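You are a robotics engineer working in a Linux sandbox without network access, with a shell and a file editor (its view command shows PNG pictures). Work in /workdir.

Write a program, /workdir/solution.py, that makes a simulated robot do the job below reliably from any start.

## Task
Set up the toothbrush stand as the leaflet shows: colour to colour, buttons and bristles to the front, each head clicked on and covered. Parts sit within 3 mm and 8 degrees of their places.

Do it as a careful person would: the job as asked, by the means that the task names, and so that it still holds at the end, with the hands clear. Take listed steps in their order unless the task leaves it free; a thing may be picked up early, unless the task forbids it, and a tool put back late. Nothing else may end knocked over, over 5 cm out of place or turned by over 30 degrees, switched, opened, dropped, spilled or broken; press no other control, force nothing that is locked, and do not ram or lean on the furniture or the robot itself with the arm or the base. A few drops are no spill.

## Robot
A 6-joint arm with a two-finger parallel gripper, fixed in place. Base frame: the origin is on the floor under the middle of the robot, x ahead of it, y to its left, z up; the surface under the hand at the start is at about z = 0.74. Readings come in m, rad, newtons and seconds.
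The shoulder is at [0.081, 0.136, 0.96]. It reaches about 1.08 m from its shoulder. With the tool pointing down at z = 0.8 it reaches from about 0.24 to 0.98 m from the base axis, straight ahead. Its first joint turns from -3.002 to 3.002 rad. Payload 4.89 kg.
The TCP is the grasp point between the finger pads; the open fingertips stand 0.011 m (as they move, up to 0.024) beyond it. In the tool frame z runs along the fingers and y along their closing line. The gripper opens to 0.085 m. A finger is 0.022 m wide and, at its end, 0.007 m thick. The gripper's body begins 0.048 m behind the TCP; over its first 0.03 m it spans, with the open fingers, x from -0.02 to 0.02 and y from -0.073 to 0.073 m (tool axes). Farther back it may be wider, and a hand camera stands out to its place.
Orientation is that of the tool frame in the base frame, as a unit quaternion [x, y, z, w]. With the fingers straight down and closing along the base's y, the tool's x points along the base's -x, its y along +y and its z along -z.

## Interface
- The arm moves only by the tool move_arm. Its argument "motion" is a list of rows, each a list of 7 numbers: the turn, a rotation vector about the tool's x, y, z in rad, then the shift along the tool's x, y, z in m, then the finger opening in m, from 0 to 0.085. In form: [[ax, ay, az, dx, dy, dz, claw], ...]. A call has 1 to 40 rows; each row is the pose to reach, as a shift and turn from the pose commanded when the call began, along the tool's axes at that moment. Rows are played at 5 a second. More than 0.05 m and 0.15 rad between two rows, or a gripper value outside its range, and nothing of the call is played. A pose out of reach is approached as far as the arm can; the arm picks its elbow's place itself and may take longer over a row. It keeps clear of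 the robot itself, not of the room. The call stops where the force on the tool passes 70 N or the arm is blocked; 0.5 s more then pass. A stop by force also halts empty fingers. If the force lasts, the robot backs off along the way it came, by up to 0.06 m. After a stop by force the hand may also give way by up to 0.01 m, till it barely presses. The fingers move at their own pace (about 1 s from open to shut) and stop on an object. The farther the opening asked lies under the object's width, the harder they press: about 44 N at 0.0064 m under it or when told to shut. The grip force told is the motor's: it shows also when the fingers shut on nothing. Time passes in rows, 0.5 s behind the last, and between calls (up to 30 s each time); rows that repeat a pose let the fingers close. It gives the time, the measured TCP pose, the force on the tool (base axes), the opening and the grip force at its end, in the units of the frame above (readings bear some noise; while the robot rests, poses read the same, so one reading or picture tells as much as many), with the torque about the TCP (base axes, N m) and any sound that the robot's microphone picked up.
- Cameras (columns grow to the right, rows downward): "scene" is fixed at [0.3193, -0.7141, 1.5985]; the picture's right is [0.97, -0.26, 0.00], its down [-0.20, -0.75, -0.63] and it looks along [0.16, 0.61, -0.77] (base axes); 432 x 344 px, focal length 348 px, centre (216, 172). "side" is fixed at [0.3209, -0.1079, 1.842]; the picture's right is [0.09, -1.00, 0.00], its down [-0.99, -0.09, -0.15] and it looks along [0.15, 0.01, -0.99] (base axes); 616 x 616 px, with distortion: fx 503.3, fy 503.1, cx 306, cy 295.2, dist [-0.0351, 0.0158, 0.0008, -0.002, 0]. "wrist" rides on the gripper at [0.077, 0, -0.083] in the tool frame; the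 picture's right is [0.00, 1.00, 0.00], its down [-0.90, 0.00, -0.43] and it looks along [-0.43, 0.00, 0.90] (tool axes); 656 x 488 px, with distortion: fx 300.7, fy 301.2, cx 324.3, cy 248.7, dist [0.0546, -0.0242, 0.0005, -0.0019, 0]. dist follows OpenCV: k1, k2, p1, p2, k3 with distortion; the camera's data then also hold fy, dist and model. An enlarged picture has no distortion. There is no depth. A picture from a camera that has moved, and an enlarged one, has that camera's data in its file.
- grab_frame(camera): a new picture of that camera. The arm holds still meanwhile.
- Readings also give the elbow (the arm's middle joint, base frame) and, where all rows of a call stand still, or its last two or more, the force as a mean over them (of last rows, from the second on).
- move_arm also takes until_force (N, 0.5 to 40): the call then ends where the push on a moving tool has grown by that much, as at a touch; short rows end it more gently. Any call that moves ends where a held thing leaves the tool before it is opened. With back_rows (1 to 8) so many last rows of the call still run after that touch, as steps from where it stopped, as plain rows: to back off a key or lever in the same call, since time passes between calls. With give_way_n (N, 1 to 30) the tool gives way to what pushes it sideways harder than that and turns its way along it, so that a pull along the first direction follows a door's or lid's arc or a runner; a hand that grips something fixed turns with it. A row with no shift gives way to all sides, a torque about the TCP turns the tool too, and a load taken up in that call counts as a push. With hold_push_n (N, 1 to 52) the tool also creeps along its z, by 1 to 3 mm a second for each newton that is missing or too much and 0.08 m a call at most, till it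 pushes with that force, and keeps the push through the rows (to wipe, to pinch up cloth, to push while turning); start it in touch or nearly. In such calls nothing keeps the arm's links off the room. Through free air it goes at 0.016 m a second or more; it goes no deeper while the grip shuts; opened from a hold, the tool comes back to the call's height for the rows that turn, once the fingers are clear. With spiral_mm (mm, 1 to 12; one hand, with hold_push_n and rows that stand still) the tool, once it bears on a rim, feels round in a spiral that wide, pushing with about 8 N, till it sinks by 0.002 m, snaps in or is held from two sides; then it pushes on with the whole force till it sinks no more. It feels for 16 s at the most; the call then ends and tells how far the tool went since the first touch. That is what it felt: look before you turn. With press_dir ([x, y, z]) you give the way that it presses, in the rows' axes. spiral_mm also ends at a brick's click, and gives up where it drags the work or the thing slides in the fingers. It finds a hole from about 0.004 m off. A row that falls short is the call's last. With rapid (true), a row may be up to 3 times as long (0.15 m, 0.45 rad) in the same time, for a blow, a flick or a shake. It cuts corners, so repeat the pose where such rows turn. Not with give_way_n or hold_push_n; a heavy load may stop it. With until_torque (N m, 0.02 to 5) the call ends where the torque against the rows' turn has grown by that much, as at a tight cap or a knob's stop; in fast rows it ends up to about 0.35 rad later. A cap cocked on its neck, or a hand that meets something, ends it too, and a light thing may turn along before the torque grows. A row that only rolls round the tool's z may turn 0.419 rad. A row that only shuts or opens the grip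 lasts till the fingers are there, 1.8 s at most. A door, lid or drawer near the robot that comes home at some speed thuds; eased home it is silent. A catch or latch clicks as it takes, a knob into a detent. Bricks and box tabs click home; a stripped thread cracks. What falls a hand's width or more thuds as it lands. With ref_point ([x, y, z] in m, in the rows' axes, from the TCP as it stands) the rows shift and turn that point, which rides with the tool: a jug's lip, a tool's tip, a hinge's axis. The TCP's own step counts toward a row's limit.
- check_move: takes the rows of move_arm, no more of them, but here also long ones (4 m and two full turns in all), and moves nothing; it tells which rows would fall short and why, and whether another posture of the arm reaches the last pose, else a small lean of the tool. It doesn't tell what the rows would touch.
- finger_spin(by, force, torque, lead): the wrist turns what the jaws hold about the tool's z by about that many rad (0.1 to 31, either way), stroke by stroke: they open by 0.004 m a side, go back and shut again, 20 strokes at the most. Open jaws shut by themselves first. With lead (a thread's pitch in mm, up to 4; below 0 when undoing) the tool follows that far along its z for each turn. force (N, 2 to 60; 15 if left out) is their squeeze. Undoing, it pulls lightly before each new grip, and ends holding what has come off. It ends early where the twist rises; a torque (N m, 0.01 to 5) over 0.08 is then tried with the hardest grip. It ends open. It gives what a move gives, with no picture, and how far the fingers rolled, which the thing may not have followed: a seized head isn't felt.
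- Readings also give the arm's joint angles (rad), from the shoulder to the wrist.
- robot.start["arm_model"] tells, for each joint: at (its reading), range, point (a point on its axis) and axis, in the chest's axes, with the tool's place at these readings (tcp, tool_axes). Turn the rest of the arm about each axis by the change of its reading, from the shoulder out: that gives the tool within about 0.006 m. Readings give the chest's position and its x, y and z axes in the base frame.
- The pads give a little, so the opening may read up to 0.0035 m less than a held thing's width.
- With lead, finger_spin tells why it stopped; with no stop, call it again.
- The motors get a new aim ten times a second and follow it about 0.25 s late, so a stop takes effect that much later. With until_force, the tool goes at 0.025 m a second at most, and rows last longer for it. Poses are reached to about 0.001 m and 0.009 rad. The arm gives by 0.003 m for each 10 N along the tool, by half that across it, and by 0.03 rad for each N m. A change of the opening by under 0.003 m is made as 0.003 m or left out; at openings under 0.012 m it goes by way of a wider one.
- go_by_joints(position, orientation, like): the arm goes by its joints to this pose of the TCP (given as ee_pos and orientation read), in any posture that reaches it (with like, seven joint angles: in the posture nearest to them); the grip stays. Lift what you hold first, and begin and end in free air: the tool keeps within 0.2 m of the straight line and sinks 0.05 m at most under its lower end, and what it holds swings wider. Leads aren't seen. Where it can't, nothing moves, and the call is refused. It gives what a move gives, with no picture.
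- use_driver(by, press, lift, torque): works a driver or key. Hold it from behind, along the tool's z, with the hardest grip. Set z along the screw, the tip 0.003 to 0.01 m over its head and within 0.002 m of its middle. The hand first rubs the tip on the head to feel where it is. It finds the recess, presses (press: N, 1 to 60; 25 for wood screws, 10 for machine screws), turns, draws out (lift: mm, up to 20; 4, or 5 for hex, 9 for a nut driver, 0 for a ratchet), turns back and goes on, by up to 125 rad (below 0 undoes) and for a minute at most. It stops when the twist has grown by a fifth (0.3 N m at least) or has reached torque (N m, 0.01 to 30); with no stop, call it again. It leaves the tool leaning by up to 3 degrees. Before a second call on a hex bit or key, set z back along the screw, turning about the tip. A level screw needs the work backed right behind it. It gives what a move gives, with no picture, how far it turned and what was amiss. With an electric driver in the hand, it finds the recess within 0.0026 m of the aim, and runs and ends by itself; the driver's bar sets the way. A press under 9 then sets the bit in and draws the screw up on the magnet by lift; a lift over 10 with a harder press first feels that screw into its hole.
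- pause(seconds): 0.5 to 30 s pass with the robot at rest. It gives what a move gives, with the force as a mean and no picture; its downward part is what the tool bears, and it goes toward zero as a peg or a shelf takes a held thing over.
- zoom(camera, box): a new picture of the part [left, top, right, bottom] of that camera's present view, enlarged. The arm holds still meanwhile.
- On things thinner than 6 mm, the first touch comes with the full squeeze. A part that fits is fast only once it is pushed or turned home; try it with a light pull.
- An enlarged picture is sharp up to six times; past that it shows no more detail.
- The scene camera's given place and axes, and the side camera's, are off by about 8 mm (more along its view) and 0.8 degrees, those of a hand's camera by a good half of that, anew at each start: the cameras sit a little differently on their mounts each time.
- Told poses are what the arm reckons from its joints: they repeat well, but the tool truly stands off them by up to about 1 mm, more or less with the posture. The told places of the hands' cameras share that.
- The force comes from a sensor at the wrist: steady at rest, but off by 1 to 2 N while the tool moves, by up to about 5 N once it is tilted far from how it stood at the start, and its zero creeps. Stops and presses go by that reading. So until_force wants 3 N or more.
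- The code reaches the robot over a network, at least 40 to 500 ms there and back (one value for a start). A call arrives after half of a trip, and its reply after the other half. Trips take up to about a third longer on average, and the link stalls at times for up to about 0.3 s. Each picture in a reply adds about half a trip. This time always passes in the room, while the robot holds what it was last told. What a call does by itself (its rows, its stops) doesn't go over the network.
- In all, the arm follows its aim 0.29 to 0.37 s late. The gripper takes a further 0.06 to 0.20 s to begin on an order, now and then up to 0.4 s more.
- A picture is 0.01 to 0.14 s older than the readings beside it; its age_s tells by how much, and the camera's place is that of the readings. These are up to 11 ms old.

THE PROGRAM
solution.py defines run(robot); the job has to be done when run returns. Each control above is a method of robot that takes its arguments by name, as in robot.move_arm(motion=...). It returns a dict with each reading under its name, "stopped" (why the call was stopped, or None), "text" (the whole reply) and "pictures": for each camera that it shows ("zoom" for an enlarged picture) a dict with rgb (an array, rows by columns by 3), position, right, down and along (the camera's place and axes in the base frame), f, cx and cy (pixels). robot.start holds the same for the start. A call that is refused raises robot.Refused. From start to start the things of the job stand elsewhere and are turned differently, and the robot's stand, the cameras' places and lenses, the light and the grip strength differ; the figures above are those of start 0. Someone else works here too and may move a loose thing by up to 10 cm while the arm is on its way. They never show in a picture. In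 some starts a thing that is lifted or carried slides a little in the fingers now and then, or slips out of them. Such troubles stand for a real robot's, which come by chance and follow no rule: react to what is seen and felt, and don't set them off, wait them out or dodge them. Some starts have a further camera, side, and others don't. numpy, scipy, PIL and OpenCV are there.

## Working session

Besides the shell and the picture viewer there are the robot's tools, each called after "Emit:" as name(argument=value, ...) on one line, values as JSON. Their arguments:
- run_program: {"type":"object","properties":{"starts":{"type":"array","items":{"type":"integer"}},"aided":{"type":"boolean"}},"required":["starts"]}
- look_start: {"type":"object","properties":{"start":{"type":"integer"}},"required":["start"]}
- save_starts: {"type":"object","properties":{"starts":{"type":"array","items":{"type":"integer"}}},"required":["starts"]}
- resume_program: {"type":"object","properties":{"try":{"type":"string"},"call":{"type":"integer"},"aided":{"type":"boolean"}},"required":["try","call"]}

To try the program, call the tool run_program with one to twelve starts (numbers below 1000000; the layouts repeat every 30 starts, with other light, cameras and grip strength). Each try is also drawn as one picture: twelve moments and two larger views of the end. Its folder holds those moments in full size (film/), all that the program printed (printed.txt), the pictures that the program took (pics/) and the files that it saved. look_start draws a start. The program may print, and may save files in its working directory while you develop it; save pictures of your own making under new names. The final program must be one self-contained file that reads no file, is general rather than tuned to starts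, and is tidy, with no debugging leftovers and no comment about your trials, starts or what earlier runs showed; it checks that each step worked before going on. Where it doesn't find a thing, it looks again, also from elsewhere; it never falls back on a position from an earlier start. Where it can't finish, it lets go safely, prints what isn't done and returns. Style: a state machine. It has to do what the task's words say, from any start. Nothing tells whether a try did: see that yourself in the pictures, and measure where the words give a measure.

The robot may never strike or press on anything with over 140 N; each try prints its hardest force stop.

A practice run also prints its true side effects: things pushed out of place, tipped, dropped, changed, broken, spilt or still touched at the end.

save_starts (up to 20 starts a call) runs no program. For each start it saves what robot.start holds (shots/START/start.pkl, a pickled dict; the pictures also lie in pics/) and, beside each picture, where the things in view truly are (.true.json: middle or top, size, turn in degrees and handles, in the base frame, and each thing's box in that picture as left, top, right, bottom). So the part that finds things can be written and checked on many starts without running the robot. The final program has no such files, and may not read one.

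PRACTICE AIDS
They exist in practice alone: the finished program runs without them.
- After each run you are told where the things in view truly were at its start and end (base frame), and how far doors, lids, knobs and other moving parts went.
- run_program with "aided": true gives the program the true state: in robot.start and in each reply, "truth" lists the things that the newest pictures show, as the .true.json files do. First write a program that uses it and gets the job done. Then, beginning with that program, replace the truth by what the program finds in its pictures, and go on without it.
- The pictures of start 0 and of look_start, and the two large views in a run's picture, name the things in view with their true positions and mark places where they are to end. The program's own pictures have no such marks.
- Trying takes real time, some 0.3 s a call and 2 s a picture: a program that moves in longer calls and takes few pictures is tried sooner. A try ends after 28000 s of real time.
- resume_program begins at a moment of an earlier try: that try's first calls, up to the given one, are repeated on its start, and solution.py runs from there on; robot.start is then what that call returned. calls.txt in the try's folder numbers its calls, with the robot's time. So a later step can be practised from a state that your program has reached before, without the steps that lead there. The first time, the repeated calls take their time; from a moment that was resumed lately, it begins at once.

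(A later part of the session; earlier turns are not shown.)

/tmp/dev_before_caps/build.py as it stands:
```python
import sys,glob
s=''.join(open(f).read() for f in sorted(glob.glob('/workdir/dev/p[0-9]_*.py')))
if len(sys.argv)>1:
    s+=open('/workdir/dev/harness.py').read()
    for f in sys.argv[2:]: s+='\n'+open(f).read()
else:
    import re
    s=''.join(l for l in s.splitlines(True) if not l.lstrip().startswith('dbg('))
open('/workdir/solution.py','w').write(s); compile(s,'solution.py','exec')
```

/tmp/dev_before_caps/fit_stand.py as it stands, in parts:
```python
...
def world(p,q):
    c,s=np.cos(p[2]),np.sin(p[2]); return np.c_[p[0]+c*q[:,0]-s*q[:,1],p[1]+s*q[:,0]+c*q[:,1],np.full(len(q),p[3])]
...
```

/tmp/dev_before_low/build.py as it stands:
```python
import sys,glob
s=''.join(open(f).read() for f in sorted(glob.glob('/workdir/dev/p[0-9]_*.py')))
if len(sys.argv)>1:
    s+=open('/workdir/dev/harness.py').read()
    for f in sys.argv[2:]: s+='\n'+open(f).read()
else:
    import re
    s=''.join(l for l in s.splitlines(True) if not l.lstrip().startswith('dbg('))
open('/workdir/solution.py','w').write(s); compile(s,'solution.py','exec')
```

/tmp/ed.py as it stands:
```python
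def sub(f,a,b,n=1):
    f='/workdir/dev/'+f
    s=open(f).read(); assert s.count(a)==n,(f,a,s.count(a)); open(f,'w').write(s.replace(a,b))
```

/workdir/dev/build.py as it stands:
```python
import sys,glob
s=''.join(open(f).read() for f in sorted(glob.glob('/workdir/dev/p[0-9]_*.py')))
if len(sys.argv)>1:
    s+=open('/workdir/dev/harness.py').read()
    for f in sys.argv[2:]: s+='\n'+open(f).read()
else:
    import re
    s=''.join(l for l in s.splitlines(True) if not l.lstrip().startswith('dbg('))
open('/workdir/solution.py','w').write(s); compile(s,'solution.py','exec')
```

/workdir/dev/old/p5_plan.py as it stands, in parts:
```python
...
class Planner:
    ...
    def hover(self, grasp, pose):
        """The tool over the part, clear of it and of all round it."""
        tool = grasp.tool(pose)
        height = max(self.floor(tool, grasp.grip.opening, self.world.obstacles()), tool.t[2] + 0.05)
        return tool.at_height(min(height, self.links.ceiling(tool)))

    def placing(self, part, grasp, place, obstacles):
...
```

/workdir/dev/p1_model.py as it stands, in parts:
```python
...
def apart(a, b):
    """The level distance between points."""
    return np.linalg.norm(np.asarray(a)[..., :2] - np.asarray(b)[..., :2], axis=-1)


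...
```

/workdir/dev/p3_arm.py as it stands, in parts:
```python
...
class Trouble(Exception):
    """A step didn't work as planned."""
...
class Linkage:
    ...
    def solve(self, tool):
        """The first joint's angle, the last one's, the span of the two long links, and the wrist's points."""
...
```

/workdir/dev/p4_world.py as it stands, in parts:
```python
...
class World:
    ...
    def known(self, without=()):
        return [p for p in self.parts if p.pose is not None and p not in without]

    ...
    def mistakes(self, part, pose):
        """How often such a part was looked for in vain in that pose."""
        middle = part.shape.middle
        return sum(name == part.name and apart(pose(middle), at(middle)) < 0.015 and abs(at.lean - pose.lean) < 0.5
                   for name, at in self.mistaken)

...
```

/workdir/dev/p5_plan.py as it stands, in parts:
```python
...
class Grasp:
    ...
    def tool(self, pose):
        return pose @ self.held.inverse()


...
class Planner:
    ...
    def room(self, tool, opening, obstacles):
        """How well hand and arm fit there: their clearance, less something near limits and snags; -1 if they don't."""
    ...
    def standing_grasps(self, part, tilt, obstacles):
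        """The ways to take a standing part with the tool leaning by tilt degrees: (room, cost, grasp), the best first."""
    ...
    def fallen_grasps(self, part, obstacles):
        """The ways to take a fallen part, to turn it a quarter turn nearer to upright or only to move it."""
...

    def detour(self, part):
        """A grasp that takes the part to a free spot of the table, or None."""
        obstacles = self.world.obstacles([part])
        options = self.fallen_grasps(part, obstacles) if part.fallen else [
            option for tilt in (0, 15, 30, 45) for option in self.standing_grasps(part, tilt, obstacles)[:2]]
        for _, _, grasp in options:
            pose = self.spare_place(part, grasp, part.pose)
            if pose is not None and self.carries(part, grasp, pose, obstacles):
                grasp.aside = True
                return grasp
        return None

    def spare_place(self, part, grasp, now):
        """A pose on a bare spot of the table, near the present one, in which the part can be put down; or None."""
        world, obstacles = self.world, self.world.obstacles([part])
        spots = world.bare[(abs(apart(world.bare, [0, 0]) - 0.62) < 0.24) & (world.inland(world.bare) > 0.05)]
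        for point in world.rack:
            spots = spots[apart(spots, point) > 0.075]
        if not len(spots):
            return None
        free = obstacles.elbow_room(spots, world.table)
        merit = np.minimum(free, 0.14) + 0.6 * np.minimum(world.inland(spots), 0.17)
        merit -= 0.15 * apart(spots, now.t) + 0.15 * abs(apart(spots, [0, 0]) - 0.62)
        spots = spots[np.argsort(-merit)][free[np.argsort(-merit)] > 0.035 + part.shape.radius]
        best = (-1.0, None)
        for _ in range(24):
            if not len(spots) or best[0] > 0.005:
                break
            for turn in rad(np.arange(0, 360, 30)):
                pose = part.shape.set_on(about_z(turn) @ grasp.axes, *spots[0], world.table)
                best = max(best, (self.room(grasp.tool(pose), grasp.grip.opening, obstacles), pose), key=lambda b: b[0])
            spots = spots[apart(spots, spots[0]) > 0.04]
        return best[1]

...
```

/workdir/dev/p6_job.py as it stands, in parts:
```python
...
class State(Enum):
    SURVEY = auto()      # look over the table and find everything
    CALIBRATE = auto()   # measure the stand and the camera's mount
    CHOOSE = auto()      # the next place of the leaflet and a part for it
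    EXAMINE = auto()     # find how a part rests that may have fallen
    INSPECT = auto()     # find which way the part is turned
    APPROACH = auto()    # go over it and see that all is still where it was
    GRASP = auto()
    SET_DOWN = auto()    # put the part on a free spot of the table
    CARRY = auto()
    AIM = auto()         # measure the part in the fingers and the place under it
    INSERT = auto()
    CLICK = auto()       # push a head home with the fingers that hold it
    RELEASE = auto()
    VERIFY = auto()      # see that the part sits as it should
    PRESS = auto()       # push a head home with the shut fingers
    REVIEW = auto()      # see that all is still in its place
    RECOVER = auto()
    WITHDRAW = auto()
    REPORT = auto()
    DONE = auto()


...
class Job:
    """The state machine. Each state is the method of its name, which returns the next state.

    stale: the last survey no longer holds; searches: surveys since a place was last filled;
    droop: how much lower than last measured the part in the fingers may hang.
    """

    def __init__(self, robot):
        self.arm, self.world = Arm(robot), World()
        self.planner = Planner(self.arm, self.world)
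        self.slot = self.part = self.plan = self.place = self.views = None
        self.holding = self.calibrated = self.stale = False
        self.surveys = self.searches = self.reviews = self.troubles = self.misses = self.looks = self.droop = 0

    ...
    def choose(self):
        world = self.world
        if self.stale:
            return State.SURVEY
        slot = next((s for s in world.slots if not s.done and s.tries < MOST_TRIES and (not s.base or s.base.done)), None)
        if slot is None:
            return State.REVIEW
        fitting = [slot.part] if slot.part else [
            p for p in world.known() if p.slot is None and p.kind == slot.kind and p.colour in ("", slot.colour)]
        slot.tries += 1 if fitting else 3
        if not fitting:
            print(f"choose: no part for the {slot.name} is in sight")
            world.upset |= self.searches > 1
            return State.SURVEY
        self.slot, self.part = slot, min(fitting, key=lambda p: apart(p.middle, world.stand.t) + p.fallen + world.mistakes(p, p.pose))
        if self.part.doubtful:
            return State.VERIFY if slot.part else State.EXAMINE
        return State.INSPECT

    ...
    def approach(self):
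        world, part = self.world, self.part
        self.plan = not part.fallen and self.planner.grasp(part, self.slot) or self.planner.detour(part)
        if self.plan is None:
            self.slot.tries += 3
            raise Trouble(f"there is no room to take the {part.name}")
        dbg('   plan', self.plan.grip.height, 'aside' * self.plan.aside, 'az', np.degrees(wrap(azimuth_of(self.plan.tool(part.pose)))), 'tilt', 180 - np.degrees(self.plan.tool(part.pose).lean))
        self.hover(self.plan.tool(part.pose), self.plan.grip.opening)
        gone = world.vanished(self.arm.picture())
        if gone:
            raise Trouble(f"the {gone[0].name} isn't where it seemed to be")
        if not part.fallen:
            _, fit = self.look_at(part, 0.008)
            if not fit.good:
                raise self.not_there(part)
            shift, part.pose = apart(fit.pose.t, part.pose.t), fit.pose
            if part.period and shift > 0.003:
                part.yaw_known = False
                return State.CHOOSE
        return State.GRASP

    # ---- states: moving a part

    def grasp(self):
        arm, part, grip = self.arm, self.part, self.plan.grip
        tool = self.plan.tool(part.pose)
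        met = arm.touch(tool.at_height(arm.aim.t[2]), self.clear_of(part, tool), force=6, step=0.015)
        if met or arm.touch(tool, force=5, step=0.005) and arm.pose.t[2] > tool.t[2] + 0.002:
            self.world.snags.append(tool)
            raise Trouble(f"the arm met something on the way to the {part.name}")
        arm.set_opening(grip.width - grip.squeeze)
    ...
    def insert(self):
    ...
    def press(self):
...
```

```bash
cd /workdir/dev && python3 - <<'E'
import sys; sys.path.insert(0,'/tmp')
from ed import sub
sub('p5_plan.py','''    def detour(self, part):
        """A grasp that takes the part to a free spot of the table, or None."""
        obstacles = self.world.obstacles([part])
        options = self.fallen_grasps(part, obstacles) if part.fallen else [
            option for tilt in (0, 15, 30, 45) for option in self.standing_grasps(part, tilt, obstacles)[:2]]
        for _, _, grasp in options:
''','''    def any_grasps(self, part, obstacles):
        """The ways to take the part as it rests, wherever it is to go."""
        if part.fallen:
            return [grasp for _, _, grasp in self.fallen_grasps(part, obstacles)]
        return [grasp for tilt in (0, 15, 30, 45) for _, _, grasp in self.standing_grasps(part, tilt, obstacles)[:2]]

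    def blocker(self, part):
        """A loose neighbour that can be put aside to make room round the part, or None."""
        near = [p for p in self.world.known([part]) if p.slot is None and apart(p.middle, part.middle) < 0.15]
        near.sort(key=lambda p: apart(p.middle, part.middle) + (not self.any_grasps(part, self.world.obstacles([part, p]))))
        return next((p for p in near if self.detour(p)), None)

    def detour(self, part):
        """A grasp that takes the part to a free spot of the table, or None."""
        obstacles = self.world.obstacles([part])
        for grasp in self.any_grasps(part, obstacles):
''')
sub('p5_plan.py','''        """A pose on a bare spot of the table, near the present one, in which the part can be put down; or None."""''','''        """A pose on a bare spot of the table, near the present one, in which the part can be put down; or None.

        With the wrist rolled by a quarter turn there, the part can be taken again either way round.
        """''')
sub('p5_plan.py','''                best = max(best, (self.room(grasp.tool(pose), grasp.grip.opening, obstacles), pose), key=lambda b: b[0])
''','''                tool = grasp.tool(pose)
                askew = 0 if part.fallen else abs(np.cos(self.links.solve(tool)[1]))
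                best = max(best, (self.room(tool, grasp.grip.opening, obstacles) - 0.001 * askew, pose), key=lambda b: b[0])
''')
sub('p6_job.py','''    GRASP = auto()
''','''    MAKE_ROOM = auto()   # turn to a neighbour that is in the hand's way
    GRASP = auto()
''')
sub('p6_job.py','''    droop: how much lower than last measured the part in the fingers may hang.''','''    in_way: the part is only to be put aside; droop: how much lower than last measured it may hang in the fingers.''')
sub('p6_job.py','self.holding = self.calibrated = self.stale = False','self.holding = self.calibrated = self.stale = self.in_way = False')
sub('p6_job.py','''        self.slot, self.part = slot, min(fitting, key=lambda p: apart(p.middle, world.stand.t) + p.fallen + world.mistakes(p, p.pose))
''','''        self.slot, self.in_way = slot, False
        self.part = min(fitting, key=lambda p: apart(p.middle, world.stand.t) + p.fallen + world.mistakes(p, p.pose))
''')
sub('p6_job.py','''        self.plan = not part.fallen and self.planner.grasp(part, self.slot) or self.planner.detour(part)
        if self.plan is None:
            self.slot.tries += 3
            raise Trouble(f"there is no room to take the {part.name}")
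''','''        direct = None if part.fallen or self.in_way else self.planner.grasp(part, self.slot)
        self.plan = direct or self.planner.detour(part)
        if self.plan is None:
            return State.MAKE_ROOM
''')
sub('p6_job.py','''    # ---- states: moving a part
''','''    def make_room(self):
        other = None if self.in_way else self.planner.blocker(self.part)
        self.slot.tries += 1 if other else 3
        if other is None:
            raise Trouble(f"there is no room to take the {self.part.name}")
        self.part, self.in_way = other, True
        return State.EXAMINE if other.doubtful else State.INSPECT

    # ---- states: moving a part
''')
E
cat > x_paths.py <<'E'
# practice only: exercise MAKE_ROOM, a plain detour and PRESS
_KEEP=['tube','red handle','blue handle','red head','blue head']
_choose=Job.choose
def _c(self):
    for s in self.world.slots:
        if s.name not in _KEEP: s.tries=99
    return _choose(self)
Job.choose=_c
_once=set(); _app=Job.approach
def _a(self):
    if self.slot.name in('tube','red head') and self.slot.name not in _once:
        _once.add(self.slot.name); self.plan=None; return State.MAKE_ROOM
    return _app(self)
Job.approach=_a
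def _k(self):
    clicks=self.arm.clicks
    self.arm.press(9 if self.slot.name=='red head' else 14, self.plan.tool(self.place).t[2]-0.014)
    self.slot.seated=self.arm.clicks>clicks
    return State.RELEASE
Job.click=_k
E
cd .. && python3 dev/build.py debug dev/x_paths.py
```

```text
(no output)
```

Emit:
run_program(starts=[92,97,98], aided=true)

```text
start 92: the program ran to its end; ended at 435 s after 233 calls; force stops 0; side effects: none; picture: runs/030_start92/film.png
truly, at the start (base frame, m): toothbrush stand middle [0.601, -0.035, 0.754], turned 147.0 degrees; red toothbrush handle middle [0.582, 0.206, 0.818], turned -88.0 degrees; head cover middle [0.46, -0.236, 0.756], turned -87.0 degrees; yellow toothbrush handle middle [0.667, 0.131, 0.818], turned -127.0 degrees; head cover middle [0.405, -0.223, 0.756], turned -26.0 degrees; green toothbrush handle middle [0.638, 0.311, 0.818], turned -29.0 degrees; head cover middle [0.47, -0.325, 0.756], turned 92.0 degrees; blue toothbrush handle middle [0.439, 0.17, 0.818], turned -106.0 degrees; head cover middle [0.478, -0.414, 0.756], turned -60.0 degrees; rinse cup middle [0.817, 0.197, 0.779], turned -145.0 degrees; toothpaste tube middle [0.56, 0.28, 0.8], turned 26.0 degrees; floss pot middle [0.749, -0.225, 0.764], turned -25.0 degrees; rinse cup middle [0.638, -0.42, 0.779], turned 168.0 degrees; red brush head middle [0.626, -0.285, 0.786], turned -79.0 degrees; yellow brush head middle [0.609, -0.199, 0.786], turned -79.0 degrees; green brush head middle [0.635, -0.328, 0.786], turned -79.0 degrees
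truly, at the end (base frame, m): toothbrush stand middle [0.601, -0.035, 0.754], turned 147.0 degrees; red toothbrush handle middle [0.692, -0.05, 0.826], turned 147.0 degrees; head cover middle [0.46, -0.236, 0.756], turned -87.0 degrees; yellow toothbrush handle middle [0.667, 0.131, 0.818], turned -127.0 degrees; head cover middle [0.405, -0.223, 0.756], turned -26.0 degrees; green toothbrush handle middle [0.638, 0.311, 0.818], turned -29.0 degrees; head cover middle [0.47, -0.325, 0.756], turned 92.0 degrees; blue toothbrush handle middle [0.551, 0.042, 0.826], turned 146.0 degrees; head cover middle [0.478, -0.414, 0.756], turned -60.0 degrees; rinse cup middle [0.817, 0.197, 0.779], turned -145.0 degrees; toothpaste tube middle [0.606, -0.074, 0.808], turned -33.0 degrees; floss pot middle [0.749, -0.225, 0.764], turned -25.0 degrees; rinse cup middle [0.638, -0.42, 0.779], turned 168.0 degrees; red brush head middle [0.692, -0.05, 0.919], turned 149.0 degrees; yellow brush head middle [0.609, -0.199, 0.786], turned -79.0 degrees; green brush head middle [0.635, -0.328, 0.786], turned -79.0 degrees
verify: the blue handle is off by 0.5 mm and 6 degrees
Not done: left cup, right cup, floss, yellow handle, green handle, yellow head, green head, cover on the red head, cover on the yellow head, cover on the green head, cover on the blue head
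pictures 74 real 398 s

start 97: the program ran to its end; ended at 592 s after 303 calls; force stops 0; side effects: none; picture: runs/030_start97/film.png
truly, at the start (base frame, m): toothbrush stand middle [0.617, -0.09, 0.754], turned 108.0 degrees; red toothbrush handle middle [0.466, 0.171, 0.818], turned -84.0 degrees; head cover middle [0.503, -0.295, 0.756], turned -66.0 degrees; yellow toothbrush handle middle [0.602, 0.128, 0.818], turned -135.0 degrees; head cover middle [0.494, -0.349, 0.756], turned -112.0 degrees; green toothbrush handle middle [0.487, 0.239, 0.818], turned -59.0 degrees; head cover middle [0.488, -0.411, 0.756], turned -70.0 degrees; blue toothbrush handle middle [0.448, 0.071, 0.818], turned -103.0 degrees; head cover middle [0.482, -0.501, 0.756], turned -112.0 degrees; rinse cup middle [0.429, -0.023, 0.779], turned -143.0 degrees; toothpaste tube middle [0.809, 0.16, 0.8], turned 45.0 degrees; floss pot middle [0.563, -0.496, 0.764], turned 104.0 degrees; rinse cup middle [0.79, -0.116, 0.779], turned 26.0 degrees; red brush head middle [0.586, -0.385, 0.786], turned -80.0 degrees; yellow brush head middle [0.571, -0.298, 0.786], turned -80.0 degrees; green brush head middle [0.593, -0.428, 0.786], turned -80.0 degrees
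truly, at the end (base frame, m): toothbrush stand middle [0.617, -0.09, 0.754], turned 108.0 degrees; red toothbrush handle middle [0.678, -0.159, 0.826], turned 107.0 degrees; head cover middle [0.503, -0.295, 0.756], turned -66.0 degrees; yellow toothbrush handle middle [0.602, 0.128, 0.818], turned -135.0 degrees; head cover middle [0.494, -0.349, 0.756], turned -112.0 degrees; green toothbrush handle middle [0.487, 0.239, 0.818], turned -59.0 degrees; head cover middle [0.488, -0.411, 0.756], turned -70.0 degrees; blue toothbrush handle middle [0.627, 0.001, 0.826], turned 106.0 degrees; head cover middle [0.482, -0.501, 0.756], turned -112.0 degrees; rinse cup middle [0.429, -0.023, 0.779], turned -143.0 degrees; toothpaste tube middle [0.596, -0.123, 0.808], turned -72.0 degrees; floss pot middle [0.563, -0.496, 0.764], turned 104.0 degrees; rinse cup middle [0.79, -0.116, 0.779], turned 26.0 degrees; red brush head middle [0.678, -0.159, 0.919], turned 109.0 degrees; yellow brush head middle [0.571, -0.298, 0.786], turned -80.0 degrees; green brush head middle [0.73, -0.35, 0.776], turned -50.0 degrees
make_room: there is no room to take the tube
carry: the arm was stopped (stopped in row 21: the held thing left the tool; the commanded pose is now the measured one)
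carry: the arm was stopped (stopped in row 6: the held thing left the tool; the commanded pose is now the measured one)
Not done: left cup, right cup, floss, yellow handle, green handle, yellow head, green head, cover on the red head, cover on the yellow head, cover on the green head, cover on the blue head
pictures 106 real 502 s

start 98: the program ran to its end; ended at 653 s after 311 calls; force stops 0; side effects: none; picture: runs/030_start98/film.png
truly, at the start (base frame, m): toothbrush stand middle [0.621, -0.038, 0.754], turned -86.0 degrees; red toothbrush handle middle [0.636, 0.206, 0.818], turned -60.0 degrees; head cover middle [0.64, -0.264, 0.756], turned -60.0 degrees; yellow toothbrush handle middle [0.779, 0.115, 0.818], turned -130.0 degrees; head cover middle [0.559, -0.278, 0.756], turned 11.0 degrees; green toothbrush handle middle [0.583, 0.264, 0.818], turned -95.0 degrees; head cover middle [0.678, -0.213, 0.756], turned 88.0 degrees; blue toothbrush handle middle [0.511, 0.116, 0.818], turned -108.0 degrees; head cover middle [0.652, -0.371, 0.756], turned -93.0 degrees; rinse cup middle [0.787, 0.024, 0.779], turned -35.0 degrees; toothpaste tube middle [0.721, 0.197, 0.8], turned -5.0 degrees; floss pot middle [0.502, -0.193, 0.764], turned -8.0 degrees; rinse cup middle [0.884, -0.378, 0.779], turned -15.0 degrees; red brush head middle [0.789, -0.297, 0.786], turned -72.0 degrees; yellow brush head middle [0.761, -0.213, 0.786], turned -72.0 degrees; green brush head middle [0.802, -0.339, 0.786], turned -72.0 degrees
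truly, at the end (base frame, m): toothbrush stand middle [0.621, -0.038, 0.754], turned -86.0 degrees; red toothbrush handle middle [0.578, 0.043, 0.826], turned -85.0 degrees; head cover middle [0.64, -0.264, 0.756], turned -60.0 degrees; yellow toothbrush handle middle [0.779, 0.115, 0.818], turned -130.0 degrees; head cover middle [0.559, -0.278, 0.756], turned 11.0 degrees; green toothbrush handle middle [0.583, 0.264, 0.818], turned -95.0 degrees; head cover middle [0.678, -0.213, 0.756], turned 88.0 degrees; blue toothbrush handle middle [0.59, -0.125, 0.826], turned -88.0 degrees; head cover middle [0.652, -0.371, 0.756], turned -93.0 degrees; rinse cup middle [0.787, 0.024, 0.779], turned -35.0 degrees; toothpaste tube middle [0.649, -0.011, 0.808], turned -85.0 degrees; floss pot middle [0.502, -0.193, 0.764], turned -8.0 degrees; rinse cup middle [0.884, -0.378, 0.779], turned -15.0 degrees; red brush head middle [0.578, 0.043, 0.92], turned -84.0 degrees; yellow brush head middle [0.761, -0.213, 0.786], turned -72.0 degrees; green brush head middle [0.631, -0.53, 0.776], turned 138.0 degrees
aim: the red handle doesn't sit well in the fingers
set_down: the arm was stopped (stopped in row 14: the held thing left the tool; the commanded pose is now the measured one)
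Not done: left cup, right cup, floss, yellow handle, green handle, yellow head, green head, cover on the red head, cover on the yellow head, cover on the green head, cover on the blue head
pictures 103 real 535 s
```

```bash
cd /workdir; for s in 92 97 98; do echo "--- $s"; grep "== \(MAKE_ROOM\|PRESS\|SET_DOWN\|CLICK\)\|TROUBLE\|over seat\|snap\|VERIFY.*off\|TEXT\|plan.*aside" runs/030_start$s/dbg.txt | cut -c1-170; done; n=$(grep -n "== PRESS" runs/030_start92/dbg.txt | head -1 | cut -d: -f1); sed -n "$((n-8)),$((n+24))p" runs/030_start92/dbg.txt | cut -c1-170
```

```text
--- 92
[38] == MAKE_ROOM tube t 73.1000
[40]    plan 0.1140 aside az 3.0212 tilt 0.0000
[47] == SET_DOWN tube t 87.9000
[68]    VERIFY tube off 0.6668 lean 0.0000 angle 0.1312 seated True
[96]    VERIFY red handle off 0.2693 lean 0.0000 angle 0.3841 seated True
[115]    VERIFY blue handle off 0.4748 lean 0.0000 angle 5.6679 seated True
[131]    VERIFY blue handle off 0.8770 lean 0.0000 angle 0.5471 seated True
[133] == MAKE_ROOM red head t 264.5000
[135]    plan 0.0620 aside az 10.6029 tilt 0.0000
[142] == SET_DOWN red head t 279.3000
[161] == CLICK red head t 314.2000
[171]    over seat 5.0000 share 0.8000 84
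[171] == PRESS red head t 325.9000
[178]    play 2  [ 0.6908 -0.0537  0.9787] e [ 0.5 -1.   5.4] F [-1.0, -0.4, 11.0] w 0.0000 g 37.3000   snap
[183]    VERIFY red head off 0.3064 lean 0.0000 angle 0.0000 seated True
[206] == CLICK blue head t 390.2000
[217]    over seat 5.5000 share 0.8350 86
[217] == PRESS blue head t 403.0000
[224]    play 2  [0.5504 0.0389 0.9787] e [0.4 0.  5.1] F [-0.4, -0.4, 13.0] w 0.0000 g 37.2000   snap
[229]    VERIFY blue head off 0.4949 lean 0.0000 angle 0.0000 seated True
--- 97
[38] == MAKE_ROOM tube t 73.7000
[38] !! TROUBLE MAKE_ROOM there is no room to take the tube
[79]    VERIFY tube off 0.1865 lean 0.0000 angle 0.1257 seated True
[99]    VERIFY red handle off 1.0902 lean 0.0000 angle 0.6454 seated True
[119]    VERIFY blue handle off 0.6333 lean 0.0000 angle 2.4491 seated True
[124] == MAKE_ROOM red head t 240.1000
[128]    plan 0.0620 aside az 9.0491 tilt 0.0000
[135] == SET_DOWN red head t 256.9000
[154] == CLICK red head t 292.6000
[164]    over seat 5.5000 share 0.9223 95
[164] == PRESS red head t 304.0000
[172]    play 2  [ 0.6758 -0.1603  0.9787] e [ 0.3 -0.5  5.4] F [0.1, 0.5, 12.8] w 0.0000 g 30.6000   snap
[177]    VERIFY red head off 0.4297 lean 0.0000 angle 0.0000 seated True
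[187] !! TROUBLE CARRY the arm was stopped (stopped in row 21: the held thing left the tool; the commanded pose is now the measured one)
[219] !! TROUBLE CARRY the arm was stopped (stopped in row 6: the held thing left the tool; the commanded pose is now the measured one)
[270] == CLICK blue head t 530.1000
[280]    over seat 7.5000 share 0.9320 96
[280] == PRESS blue head t 541.6000
[289]    play 2  [0.6242 0.0005 0.9785] e [ 0.5 -0.4  8. ] F [-0.5, 0.9, 17.8] w 0.0000 g 30.8000   snap
[294]    VERIFY blue head off 0.9123 lean 0.0000 angle 0.0000 seated True
--- 98
[38] == MAKE_ROOM tube t 78.8000
[40]    plan 0.1140 aside az 8.8613 tilt 0.0000
[47] == SET_DOWN tube t 95.5000
[68]    VERIFY tube off 0.2977 lean 0.0000 angle 0.3340 seated True
[86] !! TROUBLE AIM the red handle doesn't sit well in the fingers
[86] == SET_DOWN red handle t 181.3000
[110]    plan 0.0660 aside az 4.2749 tilt 30.0000
[116] == SET_DOWN red handle t 258.0000
[117] !! TROUBLE SET_DOWN the arm was stopped (stopped in row 14: the held thing left the tool; the commanded pose is now the measured one)
[148]    plan 0.0660 aside az 4.1638 tilt 0.0000
[154] == SET_DOWN red handle t 347.5000
[164]    plan 0.0660 aside az 34.2184 tilt 30.0000
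[170] == SET_DOWN red handle t 386.9000
[198]    VERIFY red handle off 0.6942 lean 0.0000 angle 0.7423 seated True
[216]    VERIFY blue handle off 0.0668 lean 0.0000 angle 1.2724 seated True
[218] == MAKE_ROOM red head t 487.3000
[222]    plan 0.0620 aside az 17.1187 tilt 0.0000
[229] == SET_DOWN red head t 504.0000
[249] == CLICK red head t 550.4000
[257]    over seat 7.5000 share 0.9429 99
[257] == PRESS red head t 560.8000
[263]    play 2  [0.5816 0.0428 0.9797] e [ 0.7 -0.4  3.1] F [-0.5, -0.2, 8.9] w 0.0000 g 37.9000   snap
[267]    VERIFY red head off 0.2797 lean 0.0000 angle 0.0000 seated True
[281] == CLICK blue head t 602.5000
[292]    over seat 6.0000 share 0.9340 99
[292] == PRESS blue head t 617.1000
[300]    play 2  [ 0.5949 -0.1253  0.9787] e [ 1.6 -0.1  8.1] F [-0.5, -0.1, 18.4] w 0.0000 g 37.8000   snap
[305]    VERIFY blue head off 0.0775 lean 0.0000 angle 0.0000 seated True
[168]    play 2  [ 0.6922 -0.0511  0.951 ] e [-0.2  0.3  0.8] F [0.0, 0.2, 4.1] w 0.0108 g 46.8000  
[168] == RELEASE red head t 322.2000
[169]    play 2  [ 0.692  -0.0511  0.9511] e [-0.4  0.3  0.9] F [0.3, 0.0, -0.9] w 0.0213 g 0.0000  
[170]    play 5  [ 0.692  -0.0511  1.0164] e [-0.4  0.3 -0.6] F [-0.1, -0.2, 0.0] w 0.0213 g 0.0000  
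[170] == VERIFY red head t 325.9000
[171]    TRUE red brush head [ 0.692 -0.05   0.926] 149.0000 {'tilt': 0, 'foot_top_z': [0.89, 0.962]}
[171]    locate red head moved [-1.1834 -1.7778] at [ 0.6911 -0.0526] yaw 146.6 share 0.5333 56 colour 0.7817
[171]    over seat 5.0000 share 0.8000 84
[171] == PRESS red head t 325.9000
[172]    play 16  [ 0.6904 -0.0529  1.0283] e [-0.3  0.4 -0.4] F [-0.4, -0.1, 0.2] w 0.0000 g 34.6000  
[173]    play 2  [ 0.6904 -0.0529  1.0283] e [-0.2  0.2 -0.3] F [-0.1, -0.3, 0.4] w 0.0000 g 35.5000  
[174]    play 15 {'until_force': 4} [ 0.6903 -0.0527  0.9853] e [-0.4  0.6  9.6] F [-0.2, -0.4, 0.5] w 0.0000 g 35.2000 stopped in row 14: the force on the tool changed b
[175]    play 2  [ 0.6906 -0.0529  0.9852] e [ 0.3 -0.2  2.9] F [-0.4, -0.2, 6.5] w 0.0000 g 37.1000  
[176]    play 2  [ 0.6906 -0.0535  0.9852] e [ 0.3 -0.8  5.9] F [-0.8, -0.4, 12.2] w 0.0000 g 37.9000  
[177]    play 2  [ 0.6913 -0.0539  0.9844] e [ 1.  -1.2  8.1] F [-1.1, -0.3, 17.0] w 0.0000 g 36.5000  
[178]    play 2  [ 0.6908 -0.0537  0.9787] e [ 0.5 -1.   5.4] F [-1.0, -0.4, 11.0] w 0.0000 g 37.3000   snap
[179]    play 2  [ 0.6903 -0.0534  0.9788] e [ 0.  -0.7  2.4] F [-0.6, -0.6, 5.9] w 0.0000 g 36.5000  
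[180]    play 2  [ 0.6904 -0.0535  0.9789] e [ 0.1 -0.8  0.8] F [-0.6, -0.3, 2.2] w 0.0000 g 36.7000  
[181]    play 4  [ 0.6907 -0.0531  1.028 ] e [ 0.4 -0.4 -0.1] F [-0.3, 0.3, -0.7] w 0.0000 g 35.2000  
[182]    play 2  [ 0.6907 -0.0531  1.0279] e [ 0.3 -0.3 -0.1] F [-0.3, 0.3, -0.3] w 0.0401 g 0.1000  
[182] == VERIFY red head t 344.7000
[183]    TRUE red brush head [ 0.692 -0.051  0.919] 149.0000 {'tilt': 1, 'foot_top_z': [0.883, 0.955]}
[183]    locate red head moved [0.0692 0.2985] at [ 0.6924 -0.0505] yaw 146.6 share 0.9688 62 colour 0.4706
[183]    VERIFY red head off 0.3064 lean 0.0000 angle 0.0000 seated True
[183] == CHOOSE red head t 344.7000
[183] == EXAMINE blue head t 344.7000
[184]    play 10  [ 0.5153 -0.2746  0.8859] e [-1.4  0.6  1.3] F [0.3, 0.1, -0.5] w 0.0401 g 0.0000  
[186]    play 16  [ 0.5348 -0.3236  0.8841] e [-0.4 -0.3 -0.5] F [0.0, -0.2, -0.1] w 0.0401 g 0.0000  
[187]    examine blue head lean 0 yaw 0 [ 0.5507 -0.2897  0.7761] share 0.8333 125 colour 0.6651
[187]    examine blue head lean 0 yaw 0 [ 0.5451 -0.287   0.786 ] share 0.3092 47 colour 0.5186
[187]    examine blue head lean 91 yaw 63 [ 0.5765 -0.303   0.7472] share 0.3136 69 colour 0.2681
[187]    examine blue head lean 90 yaw 152 [ 0.5591 -0.2713  0.747 ] share 0.1909 42 colour 0.3629
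[187]    examine blue head lean 90 yaw -122 [ 0.5704 -0.2991  0.7469] share 0.2541 47 colour 0.2034
```

```bash
cd /workdir && python3 dev/build.py debug && grep -c "_KEEP" solution.py; ls runs | tail -3; df -h /workdir | tail -1
```

```text
0
030_start92
030_start97
030_start98
/dev/vda        252G   11G   71G  14% /
```

Emit:
run_program(starts=[97,98,99,100,101,102,103,104], aided=true)

```text
start 97: the program ran to its end; ended at 1119 s after 557 calls; force stops 0; side effects: none; picture: runs/031_start97/film.png
truly, at the start (base frame, m): toothbrush stand middle [0.617, -0.09, 0.754], turned 108.0 degrees; red toothbrush handle middle [0.466, 0.171, 0.818], turned -84.0 degrees; head cover middle [0.503, -0.295, 0.756], turned -66.0 degrees; yellow toothbrush handle middle [0.602, 0.128, 0.818], turned -135.0 degrees; head cover middle [0.494, -0.349, 0.756], turned -112.0 degrees; green toothbrush handle middle [0.487, 0.239, 0.818], turned -59.0 degrees; head cover middle [0.488, -0.411, 0.756], turned -70.0 degrees; blue toothbrush handle middle [0.448, 0.071, 0.818], turned -103.0 degrees; head cover middle [0.482, -0.501, 0.756], turned -112.0 degrees; rinse cup middle [0.429, -0.023, 0.779], turned -143.0 degrees; toothpaste tube middle [0.809, 0.16, 0.8], turned 45.0 degrees; floss pot middle [0.563, -0.496, 0.764], turned 104.0 degrees; rinse cup middle [0.79, -0.116, 0.779], turned 26.0 degrees; red brush head middle [0.586, -0.385, 0.786], turned -80.0 degrees; yellow brush head middle [0.571, -0.298, 0.786], turned -80.0 degrees; green brush head middle [0.593, -0.428, 0.786], turned -80.0 degrees
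truly, at the end (base frame, m): toothbrush stand middle [0.617, -0.09, 0.754], turned 108.0 degrees; red toothbrush handle middle [0.678, -0.159, 0.826], turned 107.0 degrees; head cover middle [0.677, -0.159, 0.942], turned 43.0 degrees; yellow toothbrush handle middle [0.661, -0.106, 0.826], turned 107.0 degrees; head cover middle [0.66, -0.107, 0.941], turned -4.0 degrees; green toothbrush handle middle [0.644, -0.051, 0.826], turned 108.0 degrees; head cover middle [0.642, -0.052, 0.941], turned 38.0 degrees; blue toothbrush handle middle [0.627, 0.001, 0.826], turned 106.0 degrees; head cover middle [0.625, 0.001, 0.941], turned -4.0 degrees; rinse cup middle [0.562, -0.015, 0.787], turned -125.0 degrees; toothpaste tube middle [0.596, -0.123, 0.808], turned -73.0 degrees; floss pot middle [0.58, -0.075, 0.772], turned -92.0 degrees; rinse cup middle [0.615, -0.183, 0.787], turned 14.0 degrees; red brush head middle [0.678, -0.159, 0.919], turned 109.0 degrees; yellow brush head middle [0.661, -0.106, 0.919], turned 108.0 degrees; green brush head middle [0.644, -0.051, 0.919], turned 109.0 degrees
carry: the arm was stopped (stopped in row 6: the held thing left the tool; the commanded pose is now the measured one)
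examine: the floss can't be made out where it seemed to be
examine: the floss can't be made out where it seemed to be
examine: the floss can't be made out where it seemed to be
examine: the floss can't be made out where it seemed to be
examine: the floss can't be made out where it seemed to be
The stand is set up.
pictures 197 real 954 s

start 98: the program ran to its end; ended at 691 s after 340 calls; force stops 0; side effects: none; picture: runs/031_start98/film.png
truly, at the start (base frame, m): toothbrush stand middle [0.621, -0.038, 0.754], turned -86.0 degrees; red toothbrush handle middle [0.636, 0.206, 0.818], turned -60.0 degrees; head cover middle [0.64, -0.264, 0.756], turned -60.0 degrees; yellow toothbrush handle middle [0.779, 0.115, 0.818], turned -130.0 degrees; head cover middle [0.559, -0.278, 0.756], turned 11.0 degrees; green toothbrush handle middle [0.583, 0.264, 0.818], turned -95.0 degrees; head cover middle [0.678, -0.213, 0.756], turned 88.0 degrees; blue toothbrush handle middle [0.511, 0.116, 0.818], turned -108.0 degrees; head cover middle [0.652, -0.371, 0.756], turned -93.0 degrees; rinse cup middle [0.787, 0.024, 0.779], turned -35.0 degrees; toothpaste tube middle [0.721, 0.197, 0.8], turned -5.0 degrees; floss pot middle [0.502, -0.193, 0.764], turned -8.0 degrees; rinse cup middle [0.884, -0.378, 0.779], turned -15.0 degrees; red brush head middle [0.789, -0.297, 0.786], turned -72.0 degrees; yellow brush head middle [0.761, -0.213, 0.786], turned -72.0 degrees; green brush head middle [0.802, -0.339, 0.786], turned -72.0 degrees
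truly, at the end (base frame, m): toothbrush stand middle [0.621, -0.038, 0.754], turned -86.0 degrees; red toothbrush handle middle [0.578, 0.042, 0.826], turned -85.0 degrees; head cover middle [0.583, -0.013, 0.941], turned 19.0 degrees; yellow toothbrush handle middle [0.582, -0.014, 0.826], turned -86.0 degrees; head cover middle [0.588, -0.069, 0.942], turned 61.0 degrees; green toothbrush handle middle [0.586, -0.069, 0.826], turned -87.0 degrees; head cover middle [0.58, 0.042, 0.941], turned 167.0 degrees; blue toothbrush handle middle [0.591, -0.125, 0.826], turned -88.0 degrees; head cover middle [0.592, -0.125, 0.941], turned -58.0 degrees; rinse cup middle [0.644, 0.052, 0.787], turned -15.0 degrees; toothpaste tube middle [0.649, -0.011, 0.808], turned -85.0 degrees; floss pot middle [0.653, -0.062, 0.772], turned -34.0 degrees; rinse cup middle [0.657, -0.124, 0.787], turned -11.0 degrees; red brush head middle [0.578, 0.042, 0.919], turned -85.0 degrees; yellow brush head middle [0.582, -0.014, 0.919], turned -84.0 degrees; green brush head middle [0.586, -0.069, 0.92], turned -86.0 degrees
The stand is set up.
pictures 112 real 627 s

start 99: the program ran to its end; ended at 634 s after 348 calls; force stops 0; side effects: none; picture: runs/031_start99/film.png
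truly, at the start (base frame, m): toothbrush stand middle [0.705, -0.108, 0.754], turned -87.0 degrees; red toothbrush handle middle [0.707, 0.154, 0.818], turned -110.0 degrees; head cover middle [0.599, -0.251, 0.756], turned -113.0 degrees; yellow toothbrush handle middle [0.759, 0.1, 0.818], turned -123.0 degrees; head cover middle [0.67, -0.335, 0.756], turned -120.0 degrees; green toothbrush handle middle [0.635, 0.194, 0.818], turned -78.0 degrees; head cover middle [0.585, -0.348, 0.756], turned -97.0 degrees; blue toothbrush handle middle [0.64, 0.133, 0.818], turned -134.0 degrees; head cover middle [0.655, -0.41, 0.756], turned 6.0 degrees; rinse cup middle [0.758, 0.264, 0.779], turned 166.0 degrees; toothpaste tube middle [0.679, 0.284, 0.8], turned 16.0 degrees; floss pot middle [0.8, -0.412, 0.764], turned -77.0 degrees; rinse cup middle [0.674, -0.605, 0.779], turned 105.0 degrees; red brush head middle [0.736, -0.434, 0.786], turned -94.0 degrees; yellow brush head middle [0.742, -0.346, 0.786], turned -94.0 degrees; green brush head middle [0.732, -0.478, 0.786], turned -94.0 degrees
truly, at the end (base frame, m): toothbrush stand middle [0.705, -0.108, 0.754], turned -87.0 degrees; red toothbrush handle middle [0.664, -0.026, 0.826], turned -88.0 degrees; head cover middle [0.666, -0.026, 0.941], turned -96.0 degrees; yellow toothbrush handle middle [0.667, -0.082, 0.826], turned -87.0 degrees; head cover middle [0.669, -0.082, 0.942], turned -72.0 degrees; green toothbrush handle middle [0.669, -0.137, 0.826], turned -87.0 degrees; head cover middle [0.671, -0.137, 0.941], turned -49.0 degrees; blue toothbrush handle middle [0.672, -0.193, 0.826], turned -88.0 degrees; head cover middle [0.674, -0.194, 0.941], turned 54.0 degrees; rinse cup middle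 [0.731, -0.019, 0.787], turned 139.0 degrees; toothpaste tube middle [0.734, -0.081, 0.808], turned -87.0 degrees; floss pot middle [0.736, -0.132, 0.772], turned -119.0 degrees; rinse cup middle [0.739, -0.195, 0.787], turned 137.0 degrees; red brush head middle [0.664, -0.026, 0.919], turned -86.0 degrees; yellow brush head middle [0.667, -0.082, 0.919], turned -86.0 degrees; green brush head middle [0.669, -0.137, 0.919], turned -85.0 degrees
The stand is set up.
pictures 114 real 576 s

start 100: the program ran to its end; ended at 770 s after 343 calls; force stops 0; side effects: none; picture: runs/031_start100/film.png
truly, at the start (base frame, m): toothbrush stand middle [0.644, -0.01, 0.754], turned -87.0 degrees; red toothbrush handle middle [0.486, 0.232, 0.818], turned -82.0 degrees; head cover middle [0.568, -0.218, 0.756], turned -91.0 degrees; yellow toothbrush handle middle [0.671, 0.222, 0.818], turned -123.0 degrees; head cover middle [0.453, -0.126, 0.756], turned -124.0 degrees; green toothbrush handle middle [0.596, 0.242, 0.818], turned -82.0 degrees; head cover middle [0.522, -0.209, 0.756], turned -58.0 degrees; blue toothbrush handle middle [0.477, 0.15, 0.818], turned -131.0 degrees; head cover middle [0.606, -0.394, 0.756], turned 174.0 degrees; rinse cup middle [0.47, 0.071, 0.779], turned 97.0 degrees; toothpaste tube middle [0.445, 0.342, 0.8], turned -87.0 degrees; floss pot middle [0.627, -0.465, 0.764], turned -115.0 degrees; rinse cup middle [0.747, -0.329, 0.779], turned 38.0 degrees; red brush head middle [0.823, -0.273, 0.786], turned -89.0 degrees; yellow brush head middle [0.822, -0.185, 0.786], turned -89.0 degrees; green brush head middle [0.824, -0.317, 0.786], turned -89.0 degrees
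truly, at the end (base frame, m): toothbrush stand middle [0.644, -0.01, 0.754], turned -87.0 degrees; red toothbrush handle middle [0.602, 0.072, 0.826], turned -87.0 degrees; head cover middle [0.604, 0.072, 0.941], turned -58.0 degrees; yellow toothbrush handle middle [0.605, 0.015, 0.826], turned -86.0 degrees; head cover middle [0.607, 0.015, 0.942], turned -148.0 degrees; green toothbrush handle middle [0.609, -0.04, 0.826], turned -88.0 degrees; head cover middle [0.61, -0.04, 0.941], turned -10.0 degrees; blue toothbrush handle middle [0.612, -0.097, 0.826], turned -87.0 degrees; head cover middle [0.613, -0.096, 0.941], turned -138.0 degrees; rinse cup middle [0.668, 0.079, 0.787], turned 132.0 degrees; toothpaste tube middle [0.672, 0.017, 0.808], turned -86.0 degrees; floss pot middle [0.675, -0.034, 0.772], turned -141.0 degrees; rinse cup middle [0.679, -0.096, 0.787], turned 42.0 degrees; red brush head middle [0.602, 0.072, 0.919], turned -86.0 degrees; yellow brush head middle [0.605, 0.015, 0.919], turned -86.0 degrees; green brush head middle [0.609, -0.04, 0.919], turned -85.0 degrees
The stand is set up.
pictures 113 real 651 s

start 101: the program ran to its end; ended at 677 s after 341 calls; force stops 0; side effects: none; picture: runs/031_start101/film.png
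truly, at the start (base frame, m): toothbrush stand middle [0.678, -0.099, 0.754], turned -77.0 degrees; red toothbrush handle middle [0.5, 0.138, 0.818], turned -77.0 degrees; head cover middle [0.513, -0.226, 0.756], turned -62.0 degrees; yellow toothbrush handle middle [0.6, 0.118, 0.818], turned -104.0 degrees; head cover middle [0.53, -0.36, 0.756], turned -87.0 degrees; green toothbrush handle middle [0.608, 0.19, 0.818], turned -104.0 degrees; head cover middle [0.565, -0.409, 0.756], turned -63.0 degrees; blue toothbrush handle middle [0.55, 0.08, 0.818], turned -98.0 degrees; head cover middle [0.55, -0.468, 0.756], turned -65.0 degrees; rinse cup middle [0.52, -0.033, 0.779], turned 118.0 degrees; toothpaste tube middle [0.717, 0.071, 0.8], turned -175.0 degrees; floss pot middle [0.838, -0.495, 0.764], turned -14.0 degrees; rinse cup middle [0.76, -0.423, 0.779], turned -60.0 degrees; red brush head middle [0.647, -0.448, 0.786], turned -99.0 degrees; yellow brush head middle [0.66, -0.361, 0.786], turned -99.0 degrees; green brush head middle [0.64, -0.491, 0.786], turned -99.0 degrees
truly, at the end (base frame, m): toothbrush stand middle [0.678, -0.099, 0.754], turned -77.0 degrees; red toothbrush handle middle [0.623, -0.026, 0.826], turned -77.0 degrees; head cover middle [0.625, -0.025, 0.941], turned -4.0 degrees; yellow toothbrush handle middle [0.636, -0.08, 0.826], turned -78.0 degrees; head cover middle [0.637, -0.08, 0.941], turned -29.0 degrees; green toothbrush handle middle [0.648, -0.134, 0.826], turned -78.0 degrees; head cover middle [0.65, -0.135, 0.941], turned -50.0 degrees; blue toothbrush handle middle [0.661, -0.19, 0.826], turned -79.0 degrees; head cover middle [0.662, -0.189, 0.941], turned 8.0 degrees; rinse cup middle [0.687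, -0.006, 0.787], turned 162.0 degrees; toothpaste tube middle [0.701, -0.067, 0.808], turned 103.0 degrees; floss pot middle [0.713, -0.117, 0.772], turned -60.0 degrees; rinse cup middle [0.727, -0.178, 0.787], turned -47.0 degrees; red brush head middle [0.623, -0.026, 0.919], turned -77.0 degrees; yellow brush head middle [0.636, -0.08, 0.919], turned -75.0 degrees; green brush head middle [0.648, -0.134, 0.919], turned -75.0 degrees
The stand is set up.
pictures 111 real 617 s

start 102: the program ran to its end; ended at 594 s after 339 calls; force stops 0; side effects: none; picture: runs/031_start102/film.png
truly, at the start (base frame, m): toothbrush stand middle [0.639, 0.0, 0.754], turned -91.0 degrees; red toothbrush handle middle [0.54, 0.269, 0.818], turned -85.0 degrees; head cover middle [0.528, -0.164, 0.756], turned -64.0 degrees; yellow toothbrush handle middle [0.753, 0.099, 0.818], turned -121.0 degrees; head cover middle [0.611, -0.288, 0.756], turned -82.0 degrees; green toothbrush handle middle [0.756, 0.22, 0.818], turned -42.0 degrees; head cover middle [0.61, -0.347, 0.756], turned -26.0 degrees; blue toothbrush handle middle [0.498, 0.202, 0.818], turned -98.0 degrees; head cover middle [0.497, -0.379, 0.756], turned -91.0 degrees; rinse cup middle [0.627, 0.296, 0.779], turned -131.0 degrees; toothpaste tube middle [0.814, 0.306, 0.8], turned -33.0 degrees; floss pot middle [0.525, -0.044, 0.764], turned -57.0 degrees; rinse cup middle [0.729, -0.437, 0.779], turned 126.0 degrees; red brush head middle [0.76, -0.297, 0.786], turned -127.0 degrees; yellow brush head middle [0.813, -0.227, 0.786], turned -127.0 degrees; green brush head middle [0.733, -0.332, 0.786], turned -127.0 degrees
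truly, at the end (base frame, m): toothbrush stand middle [0.639, 0.0, 0.754], turned -91.0 degrees; red toothbrush handle middle [0.604, 0.085, 0.826], turned -91.0 degrees; head cover middle [0.605, 0.085, 0.941], turned -34.0 degrees; yellow toothbrush handle middle [0.603, 0.028, 0.826], turned -93.0 degrees; head cover middle [0.604, 0.028, 0.941], turned -37.0 degrees; green toothbrush handle middle [0.602, -0.027, 0.826], turned -90.0 degrees; head cover middle [0.604, -0.028, 0.941], turned 17.0 degrees; blue toothbrush handle middle [0.601, -0.084, 0.826], turned -92.0 degrees; head cover middle [0.603, -0.084, 0.942], turned -31.0 degrees; rinse cup middle [0.671, 0.087, 0.787], turned -117.0 degrees; toothpaste tube middle [0.67, 0.024, 0.808], turned -92.0 degrees; floss pot middle [0.669, -0.027, 0.772], turned -118.0 degrees; rinse cup middle [0.668, -0.089, 0.787], turned 155.0 degrees; red brush head middle [0.604, 0.085, 0.919], turned -89.0 degrees; yellow brush head middle [0.603, 0.028, 0.919], turned -90.0 degrees; green brush head middle [0.602, -0.027, 0.919], turned -90.0 degrees
The stand is set up.
pictures 111 real 567 s

start 103: the program ran to its end; ended at 691 s after 365 calls; force stops 0; side effects: none; picture: runs/031_start103/film.png
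truly, at the start (base frame, m): toothbrush stand middle [0.67, 0.003, 0.754], turned -93.0 degrees; red toothbrush handle middle [0.613, 0.271, 0.818], turned -94.0 degrees; head cover middle [0.566, -0.196, 0.756], turned 21.0 degrees; yellow toothbrush handle middle [0.814, 0.204, 0.818], turned -144.0 degrees; head cover middle [0.683, -0.183, 0.756], turned -76.0 degrees; green toothbrush handle middle [0.756, 0.34, 0.818], turned -56.0 degrees; head cover middle [0.618, -0.274, 0.756], turned -121.0 degrees; blue toothbrush handle middle [0.559, 0.102, 0.818], turned -79.0 degrees; head cover middle [0.624, -0.406, 0.756], turned -96.0 degrees; rinse cup middle [0.902, -0.017, 0.779], turned -60.0 degrees; toothpaste tube middle [0.819, 0.004, 0.8], turned 21.0 degrees; floss pot middle [0.826, -0.438, 0.764], turned -100.0 degrees; rinse cup middle [0.698, -0.255, 0.779], turned 135.0 degrees; red brush head middle [0.791, -0.286, 0.786], turned -86.0 degrees; yellow brush head middle [0.784, -0.199, 0.786], turned -86.0 degrees; green brush head middle [0.794, -0.33, 0.786], turned -86.0 degrees
truly, at the end (base frame, m): toothbrush stand middle [0.67, 0.003, 0.754], turned -93.0 degrees; red toothbrush handle middle [0.637, 0.089, 0.826], turned -93.0 degrees; head cover middle [0.638, 0.089, 0.941], turned 18.0 degrees; yellow toothbrush handle middle [0.635, 0.033, 0.826], turned -92.0 degrees; head cover middle [0.636, 0.034, 0.941], turned 36.0 degrees; green toothbrush handle middle [0.632, -0.023, 0.826], turned -92.0 degrees; head cover middle [0.633, -0.024, 0.941], turned -124.0 degrees; blue toothbrush handle middle [0.629, -0.08, 0.826], turned -94.0 degrees; head cover middle [0.631, -0.079, 0.941], turned -99.0 degrees; rinse cup middle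 [0.704, 0.09, 0.787], turned -48.0 degrees; toothpaste tube middle [0.701, 0.027, 0.808], turned -93.0 degrees; floss pot middle [0.698, -0.023, 0.772], turned -133.0 degrees; rinse cup middle [0.695, -0.086, 0.787], turned 148.0 degrees; red brush head middle [0.637, 0.089, 0.919], turned -92.0 degrees; yellow brush head middle [0.635, 0.033, 0.919], turned -92.0 degrees; green brush head middle [0.632, -0.023, 0.919], turned -92.0 degrees
grasp: the fingers didn't shut on the cover
The stand is set up.
pictures 121 real 611 s

start 104: the program ran to its end; ended at 616 s after 341 calls; force stops 0; side effects: none; picture: runs/031_start104/film.png
truly, at the start (base frame, m): toothbrush stand middle [0.727, -0.137, 0.754], turned -90.0 degrees; red toothbrush handle middle [0.551, -0.017, 0.818], turned -76.0 degrees; head cover middle [0.545, -0.278, 0.756], turned -106.0 degrees; yellow toothbrush handle middle [0.701, 0.046, 0.818], turned -102.0 degrees; head cover middle [0.597, -0.361, 0.756], turned 134.0 degrees; green toothbrush handle middle [0.755, 0.22, 0.818], turned -103.0 degrees; head cover middle [0.646, -0.433, 0.756], turned -63.0 degrees; blue toothbrush handle middle [0.603, 0.006, 0.818], turned -86.0 degrees; head cover middle [0.698, -0.496, 0.756], turned 153.0 degrees; rinse cup middle [0.775, 0.055, 0.779], turned -177.0 degrees; toothpaste tube middle [0.669, 0.111, 0.8], turned 126.0 degrees; floss pot middle [0.661, -0.363, 0.764], turned 6.0 degrees; rinse cup middle [0.592, -0.093, 0.779], turned 31.0 degrees; red brush head middle [0.792, -0.434, 0.786], turned -85.0 degrees; yellow brush head middle [0.785, -0.346, 0.786], turned -85.0 degrees; green brush head middle [0.796, -0.478, 0.786], turned -85.0 degrees
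truly, at the end (base frame, m): toothbrush stand middle [0.728, -0.137, 0.754], turned -90.0 degrees; red toothbrush handle middle [0.69, -0.054, 0.826], turned -89.0 degrees; head cover middle [0.692, -0.054, 0.941], turned -61.0 degrees; yellow toothbrush handle middle [0.691, -0.109, 0.826], turned -88.0 degrees; head cover middle [0.693, -0.109, 0.941], turned 135.0 degrees; green toothbrush handle middle [0.691, -0.166, 0.826], turned -90.0 degrees; head cover middle [0.693, -0.166, 0.941], turned -27.0 degrees; blue toothbrush handle middle [0.691, -0.222, 0.826], turned -89.0 degrees; head cover middle [0.693, -0.222, 0.941], turned -161.0 degrees; rinse cup middle [0.758, -0.225, 0.787], turned -161.0 degrees; toothpaste tube middle [0.757, -0.112, 0.808], turned 90.0 degrees; floss pot middle [0.758, -0.163, 0.772], turned -24.0 degrees; rinse cup middle [0.757, -0.049, 0.787], turned 46.0 degrees; red brush head middle [0.69, -0.054, 0.919], turned -87.0 degrees; yellow brush head middle [0.691, -0.109, 0.919], turned -88.0 degrees; green brush head middle [0.691, -0.166, 0.919], turned -87.0 degrees
The stand is set up.
pictures 110 real 585 s
```

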